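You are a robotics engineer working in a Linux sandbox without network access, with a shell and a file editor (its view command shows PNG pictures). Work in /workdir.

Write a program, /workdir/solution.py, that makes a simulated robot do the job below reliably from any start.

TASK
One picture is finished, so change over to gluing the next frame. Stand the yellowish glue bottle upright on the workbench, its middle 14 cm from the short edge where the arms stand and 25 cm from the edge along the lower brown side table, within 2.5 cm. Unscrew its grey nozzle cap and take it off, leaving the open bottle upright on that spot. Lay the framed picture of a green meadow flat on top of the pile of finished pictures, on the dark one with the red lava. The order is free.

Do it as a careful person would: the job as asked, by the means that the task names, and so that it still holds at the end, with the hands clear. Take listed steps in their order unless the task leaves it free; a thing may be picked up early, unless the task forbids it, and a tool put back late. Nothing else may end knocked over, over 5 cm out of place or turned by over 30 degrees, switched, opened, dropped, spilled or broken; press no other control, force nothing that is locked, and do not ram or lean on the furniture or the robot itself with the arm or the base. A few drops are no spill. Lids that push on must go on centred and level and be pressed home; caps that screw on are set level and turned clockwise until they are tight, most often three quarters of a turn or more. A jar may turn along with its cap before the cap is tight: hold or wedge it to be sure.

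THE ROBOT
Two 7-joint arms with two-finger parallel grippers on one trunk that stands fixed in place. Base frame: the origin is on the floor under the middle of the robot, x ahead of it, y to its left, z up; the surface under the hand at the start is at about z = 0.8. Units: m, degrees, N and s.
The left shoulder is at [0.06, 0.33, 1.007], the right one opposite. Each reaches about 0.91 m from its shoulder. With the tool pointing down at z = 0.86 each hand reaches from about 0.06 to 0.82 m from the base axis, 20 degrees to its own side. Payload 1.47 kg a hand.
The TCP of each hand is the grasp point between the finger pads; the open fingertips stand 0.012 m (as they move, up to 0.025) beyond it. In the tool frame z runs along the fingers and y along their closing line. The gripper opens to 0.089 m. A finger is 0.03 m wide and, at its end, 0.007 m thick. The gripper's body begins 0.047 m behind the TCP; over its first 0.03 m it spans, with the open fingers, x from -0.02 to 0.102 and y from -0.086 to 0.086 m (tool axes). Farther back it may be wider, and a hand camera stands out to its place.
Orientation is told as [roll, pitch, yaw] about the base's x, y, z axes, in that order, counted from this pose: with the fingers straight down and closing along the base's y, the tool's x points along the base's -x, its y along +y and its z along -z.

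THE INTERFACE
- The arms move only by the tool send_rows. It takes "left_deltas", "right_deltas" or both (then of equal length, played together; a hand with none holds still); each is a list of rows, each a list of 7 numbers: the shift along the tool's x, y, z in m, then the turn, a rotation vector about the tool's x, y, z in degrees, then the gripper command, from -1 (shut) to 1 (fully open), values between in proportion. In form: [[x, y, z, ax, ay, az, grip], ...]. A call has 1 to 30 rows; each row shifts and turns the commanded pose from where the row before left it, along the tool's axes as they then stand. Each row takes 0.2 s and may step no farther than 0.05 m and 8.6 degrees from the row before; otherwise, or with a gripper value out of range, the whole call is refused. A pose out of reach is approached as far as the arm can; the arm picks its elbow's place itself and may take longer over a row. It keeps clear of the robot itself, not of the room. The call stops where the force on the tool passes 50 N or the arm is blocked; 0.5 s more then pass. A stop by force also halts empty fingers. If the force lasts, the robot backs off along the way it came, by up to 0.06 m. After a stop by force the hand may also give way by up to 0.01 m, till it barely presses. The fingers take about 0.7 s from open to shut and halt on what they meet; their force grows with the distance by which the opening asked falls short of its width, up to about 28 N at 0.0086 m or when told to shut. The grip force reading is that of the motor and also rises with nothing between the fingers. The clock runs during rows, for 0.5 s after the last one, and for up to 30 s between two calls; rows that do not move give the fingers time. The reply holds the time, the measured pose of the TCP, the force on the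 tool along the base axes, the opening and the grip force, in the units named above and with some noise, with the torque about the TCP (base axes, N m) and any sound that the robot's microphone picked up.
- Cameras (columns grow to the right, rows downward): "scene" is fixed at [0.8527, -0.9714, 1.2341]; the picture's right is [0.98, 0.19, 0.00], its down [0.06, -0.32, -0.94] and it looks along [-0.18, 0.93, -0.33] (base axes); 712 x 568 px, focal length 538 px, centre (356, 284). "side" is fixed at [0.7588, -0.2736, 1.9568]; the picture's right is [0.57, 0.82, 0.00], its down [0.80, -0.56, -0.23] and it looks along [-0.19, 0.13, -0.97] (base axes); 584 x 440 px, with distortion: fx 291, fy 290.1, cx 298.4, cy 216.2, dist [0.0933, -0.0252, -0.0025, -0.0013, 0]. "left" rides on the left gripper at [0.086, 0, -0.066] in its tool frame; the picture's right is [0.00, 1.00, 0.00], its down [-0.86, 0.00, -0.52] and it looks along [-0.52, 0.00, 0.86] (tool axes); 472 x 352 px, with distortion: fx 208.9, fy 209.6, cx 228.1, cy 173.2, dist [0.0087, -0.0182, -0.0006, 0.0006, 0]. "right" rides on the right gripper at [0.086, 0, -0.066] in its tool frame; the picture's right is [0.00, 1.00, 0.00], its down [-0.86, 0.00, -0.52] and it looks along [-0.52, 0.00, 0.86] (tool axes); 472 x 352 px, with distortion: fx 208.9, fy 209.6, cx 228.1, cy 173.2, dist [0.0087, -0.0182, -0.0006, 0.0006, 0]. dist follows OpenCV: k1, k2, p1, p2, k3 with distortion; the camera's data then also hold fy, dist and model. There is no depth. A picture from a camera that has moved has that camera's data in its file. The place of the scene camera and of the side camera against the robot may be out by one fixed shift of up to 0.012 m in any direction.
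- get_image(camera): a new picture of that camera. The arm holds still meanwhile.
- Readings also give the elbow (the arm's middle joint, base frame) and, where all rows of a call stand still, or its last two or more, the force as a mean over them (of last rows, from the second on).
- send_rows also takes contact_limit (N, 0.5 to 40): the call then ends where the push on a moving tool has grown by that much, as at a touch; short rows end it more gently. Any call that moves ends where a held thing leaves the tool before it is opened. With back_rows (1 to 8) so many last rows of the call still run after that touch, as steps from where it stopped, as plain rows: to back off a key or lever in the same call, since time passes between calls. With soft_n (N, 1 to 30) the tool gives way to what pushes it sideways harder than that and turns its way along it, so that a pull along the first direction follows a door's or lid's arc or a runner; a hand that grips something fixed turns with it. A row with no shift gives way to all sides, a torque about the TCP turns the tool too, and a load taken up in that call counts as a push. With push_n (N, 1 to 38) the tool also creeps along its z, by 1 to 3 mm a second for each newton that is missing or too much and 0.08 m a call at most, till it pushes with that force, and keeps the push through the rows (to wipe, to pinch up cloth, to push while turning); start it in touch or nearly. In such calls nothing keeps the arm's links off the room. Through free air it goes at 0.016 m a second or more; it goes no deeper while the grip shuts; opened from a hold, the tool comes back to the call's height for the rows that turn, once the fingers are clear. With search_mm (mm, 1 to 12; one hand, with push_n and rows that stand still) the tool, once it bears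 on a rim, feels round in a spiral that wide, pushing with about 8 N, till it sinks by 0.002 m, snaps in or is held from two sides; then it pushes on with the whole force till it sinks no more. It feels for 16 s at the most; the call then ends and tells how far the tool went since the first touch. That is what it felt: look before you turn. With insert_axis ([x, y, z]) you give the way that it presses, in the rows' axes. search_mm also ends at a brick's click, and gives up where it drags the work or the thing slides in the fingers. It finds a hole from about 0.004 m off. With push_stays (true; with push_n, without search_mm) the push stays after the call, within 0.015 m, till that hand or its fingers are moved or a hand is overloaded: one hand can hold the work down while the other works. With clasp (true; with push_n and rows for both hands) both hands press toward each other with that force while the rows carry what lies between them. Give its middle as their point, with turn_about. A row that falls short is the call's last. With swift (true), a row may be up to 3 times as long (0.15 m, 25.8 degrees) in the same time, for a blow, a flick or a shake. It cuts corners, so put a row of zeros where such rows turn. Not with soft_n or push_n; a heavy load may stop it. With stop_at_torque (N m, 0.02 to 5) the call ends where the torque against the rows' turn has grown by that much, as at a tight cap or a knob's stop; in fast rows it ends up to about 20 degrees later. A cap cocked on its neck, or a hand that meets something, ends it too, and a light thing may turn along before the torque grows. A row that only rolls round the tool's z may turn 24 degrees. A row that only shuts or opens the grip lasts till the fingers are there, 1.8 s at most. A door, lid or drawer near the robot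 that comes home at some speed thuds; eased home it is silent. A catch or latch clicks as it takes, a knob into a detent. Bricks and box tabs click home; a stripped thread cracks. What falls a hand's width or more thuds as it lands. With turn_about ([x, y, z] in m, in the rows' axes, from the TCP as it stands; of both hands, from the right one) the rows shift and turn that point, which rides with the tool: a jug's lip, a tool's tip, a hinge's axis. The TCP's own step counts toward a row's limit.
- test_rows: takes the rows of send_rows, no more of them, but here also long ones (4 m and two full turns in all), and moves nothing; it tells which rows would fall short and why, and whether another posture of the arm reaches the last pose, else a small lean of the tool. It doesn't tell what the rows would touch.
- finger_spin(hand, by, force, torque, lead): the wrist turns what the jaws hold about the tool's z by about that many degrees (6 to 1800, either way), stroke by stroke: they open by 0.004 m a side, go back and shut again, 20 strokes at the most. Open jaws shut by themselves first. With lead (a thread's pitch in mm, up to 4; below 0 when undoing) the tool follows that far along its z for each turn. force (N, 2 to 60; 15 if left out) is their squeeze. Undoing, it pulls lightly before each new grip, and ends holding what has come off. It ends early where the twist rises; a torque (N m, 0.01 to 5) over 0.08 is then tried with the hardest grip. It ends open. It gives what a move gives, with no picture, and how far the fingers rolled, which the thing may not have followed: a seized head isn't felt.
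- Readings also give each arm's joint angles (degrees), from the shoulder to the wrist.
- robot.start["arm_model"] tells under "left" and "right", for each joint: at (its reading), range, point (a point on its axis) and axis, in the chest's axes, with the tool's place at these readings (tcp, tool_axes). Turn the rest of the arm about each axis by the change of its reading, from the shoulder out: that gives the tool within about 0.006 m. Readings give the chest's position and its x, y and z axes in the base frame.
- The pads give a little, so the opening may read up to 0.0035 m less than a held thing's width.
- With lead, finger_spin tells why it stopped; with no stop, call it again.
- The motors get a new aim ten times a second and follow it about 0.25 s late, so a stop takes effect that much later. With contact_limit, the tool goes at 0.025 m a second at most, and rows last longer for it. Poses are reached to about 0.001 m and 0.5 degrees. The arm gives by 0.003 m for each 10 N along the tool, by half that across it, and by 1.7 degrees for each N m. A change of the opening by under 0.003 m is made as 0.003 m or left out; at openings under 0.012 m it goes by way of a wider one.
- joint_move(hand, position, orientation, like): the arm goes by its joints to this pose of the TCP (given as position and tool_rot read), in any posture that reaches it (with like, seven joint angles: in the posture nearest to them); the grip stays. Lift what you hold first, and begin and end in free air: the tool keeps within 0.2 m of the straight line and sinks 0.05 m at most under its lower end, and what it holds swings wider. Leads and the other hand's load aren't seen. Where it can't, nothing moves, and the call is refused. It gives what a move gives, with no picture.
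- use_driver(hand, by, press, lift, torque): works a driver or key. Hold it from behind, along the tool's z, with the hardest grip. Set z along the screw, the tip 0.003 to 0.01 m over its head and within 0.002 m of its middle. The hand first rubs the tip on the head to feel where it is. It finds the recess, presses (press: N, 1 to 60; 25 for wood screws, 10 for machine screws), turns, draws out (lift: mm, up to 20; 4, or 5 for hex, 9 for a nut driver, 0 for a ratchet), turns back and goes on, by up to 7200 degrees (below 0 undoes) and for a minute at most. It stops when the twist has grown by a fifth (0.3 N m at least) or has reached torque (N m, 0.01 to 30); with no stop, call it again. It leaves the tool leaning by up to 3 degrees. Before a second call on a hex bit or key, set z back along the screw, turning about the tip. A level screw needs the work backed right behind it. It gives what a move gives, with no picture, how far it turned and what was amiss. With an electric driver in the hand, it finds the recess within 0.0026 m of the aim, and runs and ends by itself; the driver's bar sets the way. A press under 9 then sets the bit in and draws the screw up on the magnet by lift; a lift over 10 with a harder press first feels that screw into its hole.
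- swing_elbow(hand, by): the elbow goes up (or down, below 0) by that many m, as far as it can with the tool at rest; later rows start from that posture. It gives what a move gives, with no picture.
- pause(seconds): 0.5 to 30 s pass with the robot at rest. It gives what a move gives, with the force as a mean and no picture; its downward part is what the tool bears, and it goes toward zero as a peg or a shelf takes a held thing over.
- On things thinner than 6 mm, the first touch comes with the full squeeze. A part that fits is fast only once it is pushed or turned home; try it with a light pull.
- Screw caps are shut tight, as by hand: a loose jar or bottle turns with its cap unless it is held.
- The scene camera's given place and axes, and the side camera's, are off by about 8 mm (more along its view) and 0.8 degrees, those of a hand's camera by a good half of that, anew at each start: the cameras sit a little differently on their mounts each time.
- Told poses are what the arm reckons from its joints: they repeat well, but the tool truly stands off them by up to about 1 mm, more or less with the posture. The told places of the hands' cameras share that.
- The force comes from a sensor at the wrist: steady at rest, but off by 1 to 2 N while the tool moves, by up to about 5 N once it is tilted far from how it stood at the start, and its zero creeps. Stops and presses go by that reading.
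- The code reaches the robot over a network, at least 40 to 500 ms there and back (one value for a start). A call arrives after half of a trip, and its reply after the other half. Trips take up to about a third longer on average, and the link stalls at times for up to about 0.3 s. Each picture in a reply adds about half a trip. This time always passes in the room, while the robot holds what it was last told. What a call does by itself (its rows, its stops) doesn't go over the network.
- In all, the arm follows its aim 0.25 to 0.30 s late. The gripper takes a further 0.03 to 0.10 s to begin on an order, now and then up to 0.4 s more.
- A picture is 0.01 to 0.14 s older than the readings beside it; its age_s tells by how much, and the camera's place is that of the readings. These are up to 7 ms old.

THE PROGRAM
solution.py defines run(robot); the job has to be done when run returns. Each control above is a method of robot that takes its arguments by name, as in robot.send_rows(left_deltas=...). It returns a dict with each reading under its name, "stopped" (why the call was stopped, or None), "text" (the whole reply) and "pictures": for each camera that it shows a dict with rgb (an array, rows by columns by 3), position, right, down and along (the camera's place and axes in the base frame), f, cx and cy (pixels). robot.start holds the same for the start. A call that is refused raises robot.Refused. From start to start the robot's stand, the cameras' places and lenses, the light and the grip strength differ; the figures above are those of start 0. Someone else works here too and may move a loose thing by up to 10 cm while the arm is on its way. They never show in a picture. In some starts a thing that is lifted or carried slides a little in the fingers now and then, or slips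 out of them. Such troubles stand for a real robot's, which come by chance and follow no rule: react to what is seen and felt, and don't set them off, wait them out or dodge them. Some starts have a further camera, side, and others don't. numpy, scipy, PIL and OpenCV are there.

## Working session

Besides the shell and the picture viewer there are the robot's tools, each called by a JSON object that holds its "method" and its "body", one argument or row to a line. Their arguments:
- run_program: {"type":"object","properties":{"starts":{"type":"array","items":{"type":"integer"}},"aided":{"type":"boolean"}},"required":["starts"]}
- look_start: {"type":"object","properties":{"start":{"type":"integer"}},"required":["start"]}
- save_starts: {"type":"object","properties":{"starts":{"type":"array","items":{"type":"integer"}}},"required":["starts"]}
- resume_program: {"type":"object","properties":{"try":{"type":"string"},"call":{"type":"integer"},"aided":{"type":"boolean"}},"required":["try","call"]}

Start 0 reads:
clock: 0.0
left_position: [0.4064, 0.2226, 1.0965]
left_tool_rot: [-0.2, -0.2, 0.4]
left_force: [0.0, 0.0, 0.0]
left_moment: [0.0, 0.0, 0.0]
left_opening: 0.089
left_grasp_force: 0.0
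left_joint angles: [75.9, -33.7, -42.1, 116.6, -21.8, 89.5, -140.5]
left_elbow: [0.062, 0.4648, 1.2721]
right_position: [0.3833, -0.0806, 1.1176]
right_tool_rot: [0.0, 0.0, 0.0]
right_force: [0.0, 0.0, 0.0]
right_moment: [0.0, 0.0, 0.0]
right_opening: 0.089
right_grasp_force: 0.0
right_joint angles: [41.7, -12.8, -3.5, 105.7, -0.8, 87.1, -141.6]
right_elbow: [0.0519, -0.3421, 1.304]
chest position: [0.0001, -0.0, 1.0068]
chest axes: [[1.0, -0.0002, 0.0], [0.0002, 1.0, 0.0], [0.0, 0.0, 1.0]]
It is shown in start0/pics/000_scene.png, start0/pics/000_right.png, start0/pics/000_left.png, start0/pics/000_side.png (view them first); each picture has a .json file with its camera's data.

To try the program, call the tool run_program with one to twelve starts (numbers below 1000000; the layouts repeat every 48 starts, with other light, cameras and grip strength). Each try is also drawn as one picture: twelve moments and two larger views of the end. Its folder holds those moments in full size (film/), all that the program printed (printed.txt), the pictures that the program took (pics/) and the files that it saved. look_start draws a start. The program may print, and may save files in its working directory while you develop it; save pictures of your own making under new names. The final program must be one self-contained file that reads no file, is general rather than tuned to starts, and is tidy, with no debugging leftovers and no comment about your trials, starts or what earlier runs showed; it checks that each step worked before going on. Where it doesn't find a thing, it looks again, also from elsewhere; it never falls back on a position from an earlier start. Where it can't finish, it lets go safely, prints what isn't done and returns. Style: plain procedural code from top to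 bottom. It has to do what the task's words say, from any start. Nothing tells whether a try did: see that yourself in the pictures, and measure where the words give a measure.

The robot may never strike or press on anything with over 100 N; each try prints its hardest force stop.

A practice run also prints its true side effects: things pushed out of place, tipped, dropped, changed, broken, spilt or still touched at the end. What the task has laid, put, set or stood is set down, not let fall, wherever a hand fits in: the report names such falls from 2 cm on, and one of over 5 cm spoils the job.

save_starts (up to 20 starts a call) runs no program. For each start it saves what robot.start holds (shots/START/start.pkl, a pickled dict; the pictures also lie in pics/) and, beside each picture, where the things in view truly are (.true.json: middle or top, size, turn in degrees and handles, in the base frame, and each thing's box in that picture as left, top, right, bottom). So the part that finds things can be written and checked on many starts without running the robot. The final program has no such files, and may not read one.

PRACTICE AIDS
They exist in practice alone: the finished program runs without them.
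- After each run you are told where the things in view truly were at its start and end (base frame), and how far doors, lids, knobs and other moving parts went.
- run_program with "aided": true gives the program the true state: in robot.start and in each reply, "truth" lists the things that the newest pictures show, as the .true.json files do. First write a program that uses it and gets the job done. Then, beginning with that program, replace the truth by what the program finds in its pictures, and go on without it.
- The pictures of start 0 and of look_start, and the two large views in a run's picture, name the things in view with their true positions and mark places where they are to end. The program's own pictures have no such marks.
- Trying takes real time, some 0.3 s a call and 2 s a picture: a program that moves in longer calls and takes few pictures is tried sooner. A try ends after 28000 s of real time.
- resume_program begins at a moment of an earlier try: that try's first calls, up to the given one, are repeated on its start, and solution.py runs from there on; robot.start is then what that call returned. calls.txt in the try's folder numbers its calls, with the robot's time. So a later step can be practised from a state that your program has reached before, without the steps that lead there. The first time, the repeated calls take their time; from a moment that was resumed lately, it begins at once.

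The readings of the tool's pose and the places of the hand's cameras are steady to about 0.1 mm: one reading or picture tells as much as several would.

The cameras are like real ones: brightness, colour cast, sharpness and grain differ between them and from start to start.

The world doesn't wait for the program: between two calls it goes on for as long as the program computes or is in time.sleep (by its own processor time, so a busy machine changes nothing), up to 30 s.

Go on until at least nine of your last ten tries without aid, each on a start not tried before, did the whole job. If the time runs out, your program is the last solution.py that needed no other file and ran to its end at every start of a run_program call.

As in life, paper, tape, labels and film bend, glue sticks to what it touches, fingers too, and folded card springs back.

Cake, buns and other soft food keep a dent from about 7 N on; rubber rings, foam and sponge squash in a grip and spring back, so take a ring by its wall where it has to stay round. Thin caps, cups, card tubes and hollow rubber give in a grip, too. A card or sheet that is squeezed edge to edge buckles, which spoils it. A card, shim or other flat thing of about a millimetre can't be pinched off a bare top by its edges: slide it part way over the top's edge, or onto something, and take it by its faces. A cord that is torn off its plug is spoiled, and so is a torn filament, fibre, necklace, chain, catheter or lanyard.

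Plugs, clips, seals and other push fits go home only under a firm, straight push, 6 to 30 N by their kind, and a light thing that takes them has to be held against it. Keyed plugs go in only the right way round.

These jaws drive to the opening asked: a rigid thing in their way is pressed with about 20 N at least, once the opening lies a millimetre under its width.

```bash
cd /workdir; ls -laR . | head -50; cat start0/pics/*.json; nproc; free -g; python3 -c "import cv2, scipy, numpy; print(cv2.__version__, scipy.__version__, numpy.__version__)"; pip list 2>/dev/null | head -50
```

```text
.:
total 16
drwxr-xr-x  4 agent agent 4096 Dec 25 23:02 .
drwxr-xr-x 22 root  root  4096 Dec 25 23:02 ..
drwxr-xr-x  2 agent agent 4096 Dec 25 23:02 pics
drwxr-xr-x  3 agent agent 4096 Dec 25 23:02 start0

./pics:
total 8
drwxr-xr-x 2 agent agent 4096 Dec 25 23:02 .
drwxr-xr-x 4 agent agent 4096 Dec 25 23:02 ..

./start0:
total 12
drwxr-xr-x 3 agent agent 4096 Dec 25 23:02 .
drwxr-xr-x 4 agent agent 4096 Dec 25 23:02 ..
drwxr-xr-x 2 agent agent 4096 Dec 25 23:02 pics

./start0/pics:
total 1600
drwxr-xr-x 2 agent agent   4096 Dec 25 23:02 .
drwxr-xr-x 3 agent agent   4096 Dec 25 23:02 ..
-rw-r--r-- 1 agent agent    275 Jan  1  1970 000_left.json
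-rw-r--r-- 1 agent agent 266011 Jan  1  1970 000_left.png
-rw-r--r-- 1 agent agent    273 Jan  1  1970 000_right.json
-rw-r--r-- 1 agent agent 254853 Jan  1  1970 000_right.png
-rw-r--r-- 1 agent agent    198 Jan  1  1970 000_scene.json
-rw-r--r-- 1 agent agent 637707 Jan  1  1970 000_scene.png
-rw-r--r-- 1 agent agent    276 Jan  1  1970 000_side.json
-rw-r--r-- 1 agent agent 448388 Jan  1  1970 000_side.png
{"position": [0.3193, 0.2224, 1.1628], "right": [-0.0075, 1.0, -0.0024], "down": [0.8543, 0.0077, 0.5196], "along": [0.5196, 0.0019, -0.8544], "f": 208.9, "cx": 228.1, "cy": 173.2, "fy": 209.6, "dist": [0.0087, -0.0182, -0.0006, 0.0006, 0], "model": "radial", "age_s": 0.027}{"position": [0.2971, -0.0804, 1.1846], "right": [-0.0005, 1.0, 0.0004], "down": [0.856, 0.0002, 0.5169], "along": [0.5169, 0.0006, -0.856], "f": 208.9, "cx": 228.1, "cy": 173.2, "fy": 209.6, "dist": [0.0087, -0.0182, -0.0006, 0.0006, 0], "model": "radial", "age_s": 0.047}{"position": [0.8527, -0.9714, 1.2341], "right": [0.9814, 0.1922, 0.0], "down": [0.0633, -0.3233, -0.9442], "along": [-0.1815, 0.9266, -0.3295], "f": 537.7, "cx": 356.0, "cy": 284.0, "age_s": 0.098}{"position": [0.7588, -0.2736, 1.9568], "right": [0.5735, 0.8192, 0.0], "down": [0.7971, -0.558, -0.2309], "along": [-0.1891, 0.1324, -0.973], "f": 291.0, "cx": 298.4, "cy": 216.2, "fy": 290.1, "dist": [0.0933, -0.0252, -0.0025, -0.0013, 0], "model": "radial", "age_s": 0.059}2
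               total        used        free      shared  buff/cache   available
Mem:               3           0           3           0           0           3
Swap:              0           0           0
4.12.0 1.16.1 2.3.5
```

View /workdir/start0/pics/000_scene.png

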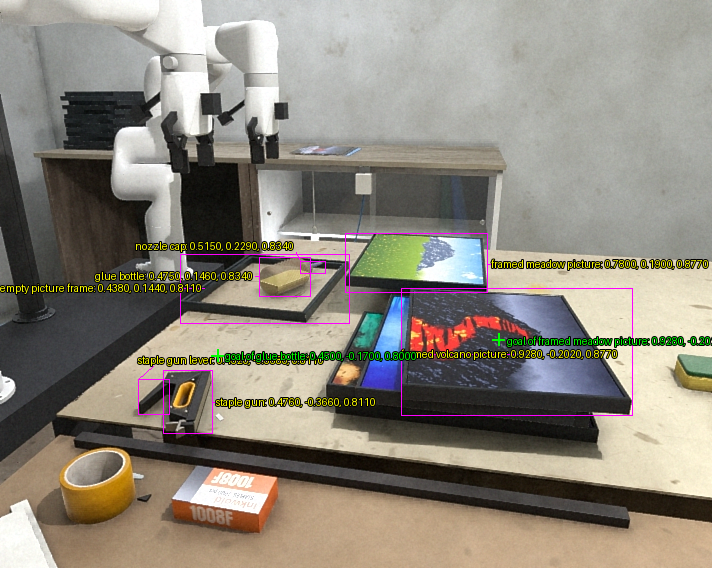

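View /workdir/start0/pics/000_side.png

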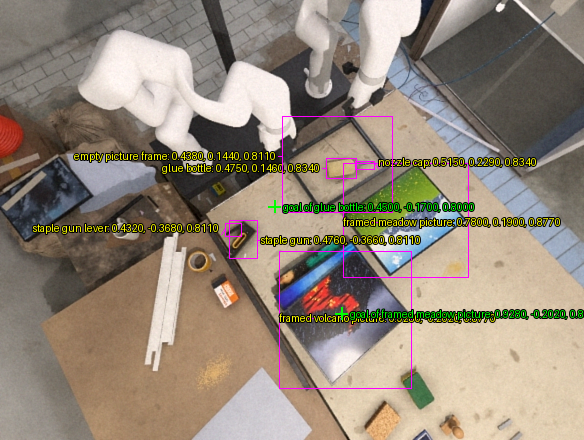

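View /workdir/start0/pics/000_left.png

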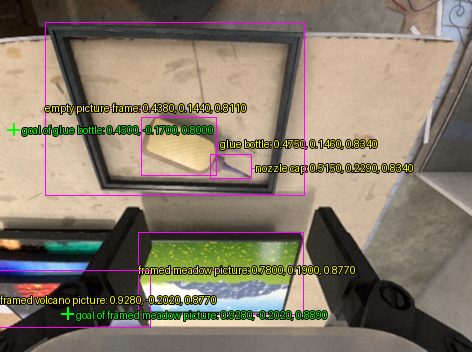

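View /workdir/start0/pics/000_right.png

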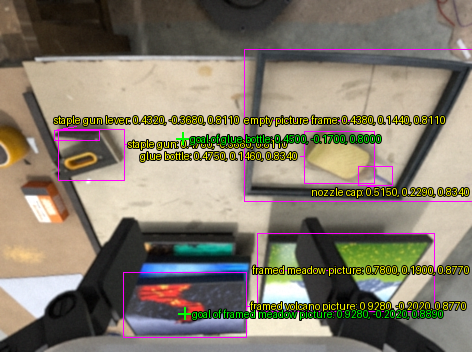

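{"method": "save_starts", "body": {
  "starts": [0,1,2,3,4,5,6,7,8,9,10,11,12,13,14,15,16,17,18,19]
}}

```text
shots/0: start.pkl, pics/000_scene.true.json, pics/000_right.true.json, pics/000_left.true.json, pics/000_side.true.json
shots/1: start.pkl, pics/000_scene.true.json, pics/000_right.true.json, pics/000_left.true.json, pics/000_side.true.json
shots/2: start.pkl, pics/000_scene.true.json, pics/000_right.true.json, pics/000_left.true.json, pics/000_side.true.json
shots/3: start.pkl, pics/000_scene.true.json, pics/000_right.true.json, pics/000_left.true.json, pics/000_side.true.json
shots/4: start.pkl, pics/000_scene.true.json, pics/000_right.true.json, pics/000_left.true.json, pics/000_side.true.json
shots/5: start.pkl, pics/000_scene.true.json, pics/000_right.true.json, pics/000_left.true.json, pics/000_side.true.json
shots/6: start.pkl, pics/000_scene.true.json, pics/000_right.true.json, pics/000_left.true.json, pics/000_side.true.json
shots/7: start.pkl, pics/000_scene.true.json, pics/000_right.true.json, pics/000_left.true.json, pics/000_side.true.json
shots/8: start.pkl, pics/000_scene.true.json, pics/000_right.true.json, pics/000_left.true.json, pics/000_side.true.json
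shots/9: start.pkl, pics/000_scene.true.json, pics/000_right.true.json, pics/000_left.true.json, pics/000_side.true.json
shots/10: start.pkl, pics/000_scene.true.json, pics/000_right.true.json, pics/000_left.true.json, pics/000_side.true.json
shots/11: start.pkl, pics/000_scene.true.json, pics/000_right.true.json, pics/000_left.true.json, pics/000_side.true.json
shots/12: start.pkl, pics/000_scene.true.json, pics/000_right.true.json, pics/000_left.true.json, pics/000_side.true.json
shots/13: start.pkl, pics/000_scene.true.json, pics/000_right.true.json, pics/000_left.true.json, pics/000_side.true.json
shots/14: start.pkl, pics/000_scene.true.json, pics/000_right.true.json, pics/000_left.true.json, pics/000_side.true.json
shots/15: start.pkl, pics/000_scene.true.json, pics/000_right.true.json, pics/000_left.true.json, pics/000_side.true.json
shots/16: start.pkl, pics/000_scene.true.json, pics/000_right.true.json, pics/000_left.true.json, pics/000_side.true.json
shots/17: start.pkl, pics/000_scene.true.json, pics/000_right.true.json, pics/000_left.true.json, pics/000_side.true.json
shots/18: start.pkl, pics/000_scene.true.json, pics/000_right.true.json, pics/000_left.true.json, pics/000_side.true.json
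shots/19: start.pkl, pics/000_scene.true.json, pics/000_right.true.json, pics/000_left.true.json, pics/000_side.true.json
```

```bash
cd /workdir; ls shots/0 shots/0/pics; cat shots/0/pics/000_scene.true.json; echo; cat shots/0/pics/000_side.true.json; echo; python3 -c "
import pickle, pprint
d=pickle.load(open('shots/0/start.pkl','rb'))
for k,v in d.items():
    if k=='pictures':
        for c,p in v.items(): print(c,{a:(b if a!='rgb' else b.shape) for a,b in p.items()})
    else: print(k, v)
"
```

```text
shots/0:
pics
start.pkl

shots/0/pics:
000_left.json
000_left.png
000_left.true.json
000_right.json
000_right.png
000_right.true.json
000_scene.json
000_scene.png
000_scene.true.json
000_side.json
000_side.png
000_side.true.json
{"time_s": 0.0, "things": [{"name": "glue bottle", "centre": [0.475, 0.146, 0.834], "size": [0.068, 0.068, 0.132], "yaw": -26.0, "tilt": 90, "foot_top_z": [0.796, 0.872], "box": [259, 257, 310, 296]}, {"name": "workbench front", "top": [0.49, -0.03, 0.8], "size": [0.72, 0.34], "yaw": -90.0}, {"name": "framed meadow picture", "centre": [0.78, 0.19, 0.877], "size": [0.356, 0.279, 0.022], "yaw": -90.0, "tilt": 0, "foot_top_z": [0.866, 0.888], "box": [345, 233, 487, 292]}, {"name": "framed volcano picture", "centre": [0.928, -0.202, 0.877], "size": [0.356, 0.279, 0.022], "yaw": -86.0, "tilt": 0, "foot_top_z": [0.866, 0.888], "box": [401, 288, 632, 415]}, {"name": "nozzle cap", "centre": [0.515, 0.229, 0.834], "size": [0.03, 0.03, 0.076], "yaw": -26.0, "tilt": 90, "foot_top_z": [0.817, 0.85], "box": [300, 261, 325, 273]}, {"name": "empty picture frame", "centre": [0.438, 0.144, 0.811], "size": [0.356, 0.279, 0.022], "yaw": -92.0, "tilt": 0, "foot_top_z": [0.8, 0.822], "box": [180, 254, 349, 323]}, {"name": "staple gun", "centre": [0.476, -0.366,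 0.811], "size": [0.139, 0.022, 0.066], "yaw": -73.0, "tilt": 90, "foot_top_z": [0.8, 0.822], "box": [163, 370, 212, 433]}, {"name": "staple gun lever", "centre": [0.432, -0.368, 0.811], "handles": [[0.43, -0.384, 0.811]], "moves": "turns", "axis": [0.0, 0.0, 1.0], "pivot": [0.438, -0.321, 0.811], "now": -0.0, "shut_open": [0.0, 26.0], "box": [138, 379, 169, 414]}]}
{"time_s": 0.0, "things": [{"name": "glue bottle", "centre": [0.475, 0.146, 0.834], "size": [0.068, 0.068, 0.132], "yaw": -26.0, "tilt": 90, "foot_top_z": [0.796, 0.872], "box": [326, 158, 356, 178]}, {"name": "workbench front", "top": [0.49, -0.03, 0.8], "size": [0.72, 0.34], "yaw": -90.0}, {"name": "framed meadow picture", "centre": [0.78, 0.19, 0.877], "size": [0.356, 0.279, 0.022], "yaw": -90.0, "tilt": 0, "foot_top_z": [0.866, 0.888], "box": [343, 163, 468, 277]}, {"name": "framed volcano picture", "centre": [0.928, -0.202, 0.877], "size": [0.356, 0.279, 0.022], "yaw": -86.0, "tilt": 0, "foot_top_z": [0.866, 0.888], "box": [279, 251, 411, 388]}, {"name": "nozzle cap", "centre": [0.515, 0.229, 0.834], "size": [0.03, 0.03, 0.076], "yaw": -26.0, "tilt": 90, "foot_top_z": [0.817, 0.85], "box": [355, 161, 374, 169]}, {"name": "empty picture frame", "centre": [0.438, 0.144, 0.811], "size": [0.356, 0.279, 0.022], "yaw": -92.0, "tilt": 0, "foot_top_z": [0.8, 0.822], "box": [282, 116, 392, 212]}, {"name": "staple gun", "centre": [0.476, -0.366, 0.811], "size": [0.139, 0.022, 0.066], "yaw": -73.0, "tilt": 90, "foot_top_z": [0.8, 0.822], "box": [229, 220, 257, 258]}, {"name": "staple gun lever", "centre": [0.432, -0.368, 0.811], "handles": [[0.43, -0.384, 0.811]], "moves": "turns", "axis": [0.0, 0.0, 1.0], "pivot": [0.438, -0.321, 0.811], "now": -0.0, "shut_open": [0.0, 26.0], "box": [225, 223, 241, 236]}]}
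stopped None
text clock: 0.0
left_position: [0.4064, 0.2226, 1.0965]
left_tool_rot: [-0.2, -0.2, 0.4]
left_force: [0.0, 0.0, 0.0]
left_moment: [0.0, 0.0, 0.0]
left_opening: 0.089
left_grasp_force: 0.0
left_joint angles: [75.9, -33.7, -42.1, 116.6, -21.8, 89.5, -140.5]
left_elbow: [0.062, 0.4648, 1.2721]
right_position: [0.3833, -0.0806, 1.1176]
right_tool_rot: [0.0, 0.0, 0.0]
right_force: [0.0, 0.0, 0.0]
right_moment: [0.0, 0.0, 0.0]
right_opening: 0.089
right_grasp_force: 0.0
right_joint angles: [41.7, -12.8, -3.5, 105.7, -0.8, 87.1, -141.6]
right_elbow: [0.0519, -0.3421, 1.304]
chest position: [0.0001, -0.0, 1.0068]
chest axes: [[1.0, -0.0002, 0.0], [0.0002, 1.0, 0.0], [0.0, 0.0, 1.0]]
clock 0.0
left_position [0.4064, 0.2226, 1.0965]
left_tool_rot [-0.2, -0.2, 0.4]
left_force [0.0, 0.0, 0.0]
left_moment [0.0, 0.0, 0.0]
left_opening 0.089
left_grasp_force 0.0
left_joint angles [75.9, -33.7, -42.1, 116.6, -21.8, 89.5, -140.5]
left_elbow [0.062, 0.4648, 1.2721]
right_position [0.3833, -0.0806, 1.1176]
right_tool_rot [0.0, 0.0, 0.0]
right_force [0.0, 0.0, 0.0]
right_moment [0.0, 0.0, 0.0]
right_opening 0.089
right_grasp_force 0.0
right_joint angles [41.7, -12.8, -3.5, 105.7, -0.8, 87.1, -141.6]
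right_elbow [0.0519, -0.3421, 1.304]
chest position [0.0001, -0.0, 1.0068]
chest axes [[1.0, -0.0002, 0.0], [0.0002, 1.0, 0.0], [0.0, 0.0, 1.0]]
scene {'position': array([ 0.8527, -0.9714,  1.2341]), 'right': array([0.9814, 0.1922, 0.    ]), 'down': array([ 0.0633, -0.3233, -0.9442]), 'along': array([-0.1815,  0.9266, -0.3295]), 'f': 537.7, 'cx': 356.0, 'cy': 284.0, 'age_s': 0.098, 'rgb': (568, 712, 3)}
right {'position': array([ 0.2971, -0.0804,  1.1846]), 'right': array([-5.e-04,  1.e+00,  4.e-04]), 'down': array([8.560e-01, 2.000e-04, 5.169e-01]), 'along': array([ 5.169e-01,  6.000e-04, -8.560e-01]), 'f': 208.9, 'cx': 228.1, 'cy': 173.2, 'fy': 209.6, 'dist': array([ 0.0087, -0.0182, -0.0006,  0.0006,  0.    ]), 'model': 'radial', 'age_s': 0.047, 'rgb': (352, 472, 3)}
left {'position': array([0.3193, 0.2224, 1.1628]), 'right': array([-0.0075,  1.    , -0.0024]), 'down': array([0.8543, 0.0077, 0.5196]), 'along': array([ 0.5196,  0.0019, -0.8544]), 'f': 208.9, 'cx': 228.1, 'cy': 173.2, 'fy': 209.6, 'dist': array([ 0.0087, -0.0182, -0.0006,  0.0006,  0.    ]), 'model': 'radial', 'age_s': 0.027, 'rgb': (352, 472, 3)}
side {'position': array([ 0.7588, -0.2736,  1.9568]), 'right': array([0.5735, 0.8192, 0.    ]), 'down': array([ 0.7971, -0.558 , -0.2309]), 'along': array([-0.1891,  0.1324, -0.973 ]), 'f': 291.0, 'cx': 298.4, 'cy': 216.2, 'fy': 290.1, 'dist': array([ 0.0933, -0.0252, -0.0025, -0.0013,  0.    ]), 'model': 'radial', 'age_s': 0.059, 'rgb': (440, 584, 3)}
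arm_model {'left': {'at': [75.87, -33.72, -42.08, 116.61, -21.84, 89.5, -140.53], 'range': [[-175.0, 175.0], [-116.0, 118.0], [-175.0, 175.0], [-3.0, 181.0], [-175.0, 175.0], [-95.0, 178.0], [-175.0, 175.0]], 'point': [[0.06, 0.33, 0.0], [0.06, 0.33, 0.0], [0.0203, 0.4877, 0.2437], [0.0623, 0.4649, 0.2653], [0.3467, 0.2713, 0.3358], [0.3467, 0.2713, 0.3358], [0.406, 0.2231, 0.2392]], 'axis': [[0.0, 0.0, -1.0], [0.9698, 0.2441, 0.0], [0.1355, -0.5383, -0.8318], [0.5837, 0.7217, -0.3721], [-0.7765, 0.6301, 0.0042], [0.6301, 0.7765, 0.0], [-0.0034, 0.0028, 1.0]], 'slides': [False, False, False, False, False, False, False], 'tcp': [0.4065, 0.2227, 0.0894], 'tool_axes': [[-1.0, -0.0071, -0.0034], [-0.0071, 1.0, -0.0028], [0.0034, -0.0028, -1.0]]}, 'right': {'at': [41.7, -12.82, -3.46, 105.71, -0.76, 87.06, -141.63], 'range': [[-175.0, 175.0], [-116.0, 118.0], [-175.0, 175.0], [-3.0, 181.0], [-175.0, 175.0], [-95.0, 178.0], [-175.0, 175.0]], 'point': [[0.06, -0.33, 0.0], [0.06, -0.33, 0.0], [0.0114, -0.3733, 0.2857], [0.0517, -0.3416, 0.2973], [0.3236, -0.1277, 0.3573], [0.3236, -0.1277, 0.3573], [0.3833, -0.0805, 0.2604]], 'axis': [[0.0, 0.0, 1.0], [-0.6652, 0.7466, 0.0], [-0.1657, -0.1477, 0.9751], [-0.6201, 0.7844, 0.0134], [0.7831, 0.6198, -0.0507], [-0.6206, 0.7841, 0.0002], [0.0004, 0.0005, -1.0]], 'slides': [False, False, False, False, False, False, False], 'tcp': [0.3833, -0.0804, 0.1106], 'tool_axes': [[-1.0, 0.0001, -0.0004], [0.0001, 1.0, 0.0005], [0.0004, 0.0005, -1.0]]}}
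```

{"method": "save_starts", "body": {
  "starts": [20,21,22,23,24,25,26,27,28,29,30,31,32,33,34,35,36,37,38,39]
}}

```text
shots/20: start.pkl, pics/000_scene.true.json, pics/000_right.true.json, pics/000_left.true.json, pics/000_side.true.json
shots/21: start.pkl, pics/000_scene.true.json, pics/000_right.true.json, pics/000_left.true.json, pics/000_side.true.json
shots/22: start.pkl, pics/000_scene.true.json, pics/000_right.true.json, pics/000_left.true.json, pics/000_side.true.json
shots/23: start.pkl, pics/000_scene.true.json, pics/000_right.true.json, pics/000_left.true.json, pics/000_side.true.json
shots/24: start.pkl, pics/000_scene.true.json, pics/000_right.true.json, pics/000_left.true.json, pics/000_side.true.json
shots/25: start.pkl, pics/000_scene.true.json, pics/000_right.true.json, pics/000_left.true.json, pics/000_side.true.json
shots/26: start.pkl, pics/000_scene.true.json, pics/000_right.true.json, pics/000_left.true.json, pics/000_side.true.json
shots/27: start.pkl, pics/000_scene.true.json, pics/000_right.true.json, pics/000_left.true.json, pics/000_side.true.json
shots/28: start.pkl, pics/000_scene.true.json, pics/000_right.true.json, pics/000_left.true.json, pics/000_side.true.json
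shots/29: start.pkl, pics/000_scene.true.json, pics/000_right.true.json, pics/000_left.true.json, pics/000_side.true.json
shots/30: start.pkl, pics/000_scene.true.json, pics/000_right.true.json, pics/000_left.true.json, pics/000_side.true.json
shots/31: start.pkl, pics/000_scene.true.json, pics/000_right.true.json, pics/000_left.true.json, pics/000_side.true.json
shots/32: start.pkl, pics/000_scene.true.json, pics/000_right.true.json, pics/000_left.true.json, pics/000_side.true.json
shots/33: start.pkl, pics/000_scene.true.json, pics/000_right.true.json, pics/000_left.true.json, pics/000_side.true.json
shots/34: start.pkl, pics/000_scene.true.json, pics/000_right.true.json, pics/000_left.true.json, pics/000_side.true.json
shots/35: start.pkl, pics/000_scene.true.json, pics/000_right.true.json, pics/000_left.true.json, pics/000_side.true.json
shots/36: start.pkl, pics/000_scene.true.json, pics/000_right.true.json, pics/000_left.true.json, pics/000_side.true.json
shots/37: start.pkl, pics/000_scene.true.json, pics/000_right.true.json, pics/000_left.true.json, pics/000_side.true.json
shots/38: start.pkl, pics/000_scene.true.json, pics/000_right.true.json, pics/000_left.true.json, pics/000_side.true.json
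shots/39: start.pkl, pics/000_scene.true.json, pics/000_right.true.json, pics/000_left.true.json, pics/000_side.true.json
```

{"method": "save_starts", "body": {
  "starts": [40,41,42,43,44,45,46,47]
}}

```text
shots/40: start.pkl, pics/000_scene.true.json, pics/000_right.true.json, pics/000_left.true.json, pics/000_side.true.json
shots/41: start.pkl, pics/000_scene.true.json, pics/000_right.true.json, pics/000_left.true.json, pics/000_side.true.json
shots/42: start.pkl, pics/000_scene.true.json, pics/000_right.true.json, pics/000_left.true.json, pics/000_side.true.json
shots/43: start.pkl, pics/000_scene.true.json, pics/000_right.true.json, pics/000_left.true.json, pics/000_side.true.json
shots/44: start.pkl, pics/000_scene.true.json, pics/000_right.true.json, pics/000_left.true.json, pics/000_side.true.json
shots/45: start.pkl, pics/000_scene.true.json, pics/000_right.true.json, pics/000_left.true.json, pics/000_side.true.json
shots/46: start.pkl, pics/000_scene.true.json, pics/000_right.true.json, pics/000_left.true.json, pics/000_side.true.json
shots/47: start.pkl, pics/000_scene.true.json, pics/000_right.true.json, pics/000_left.true.json, pics/000_side.true.json
```

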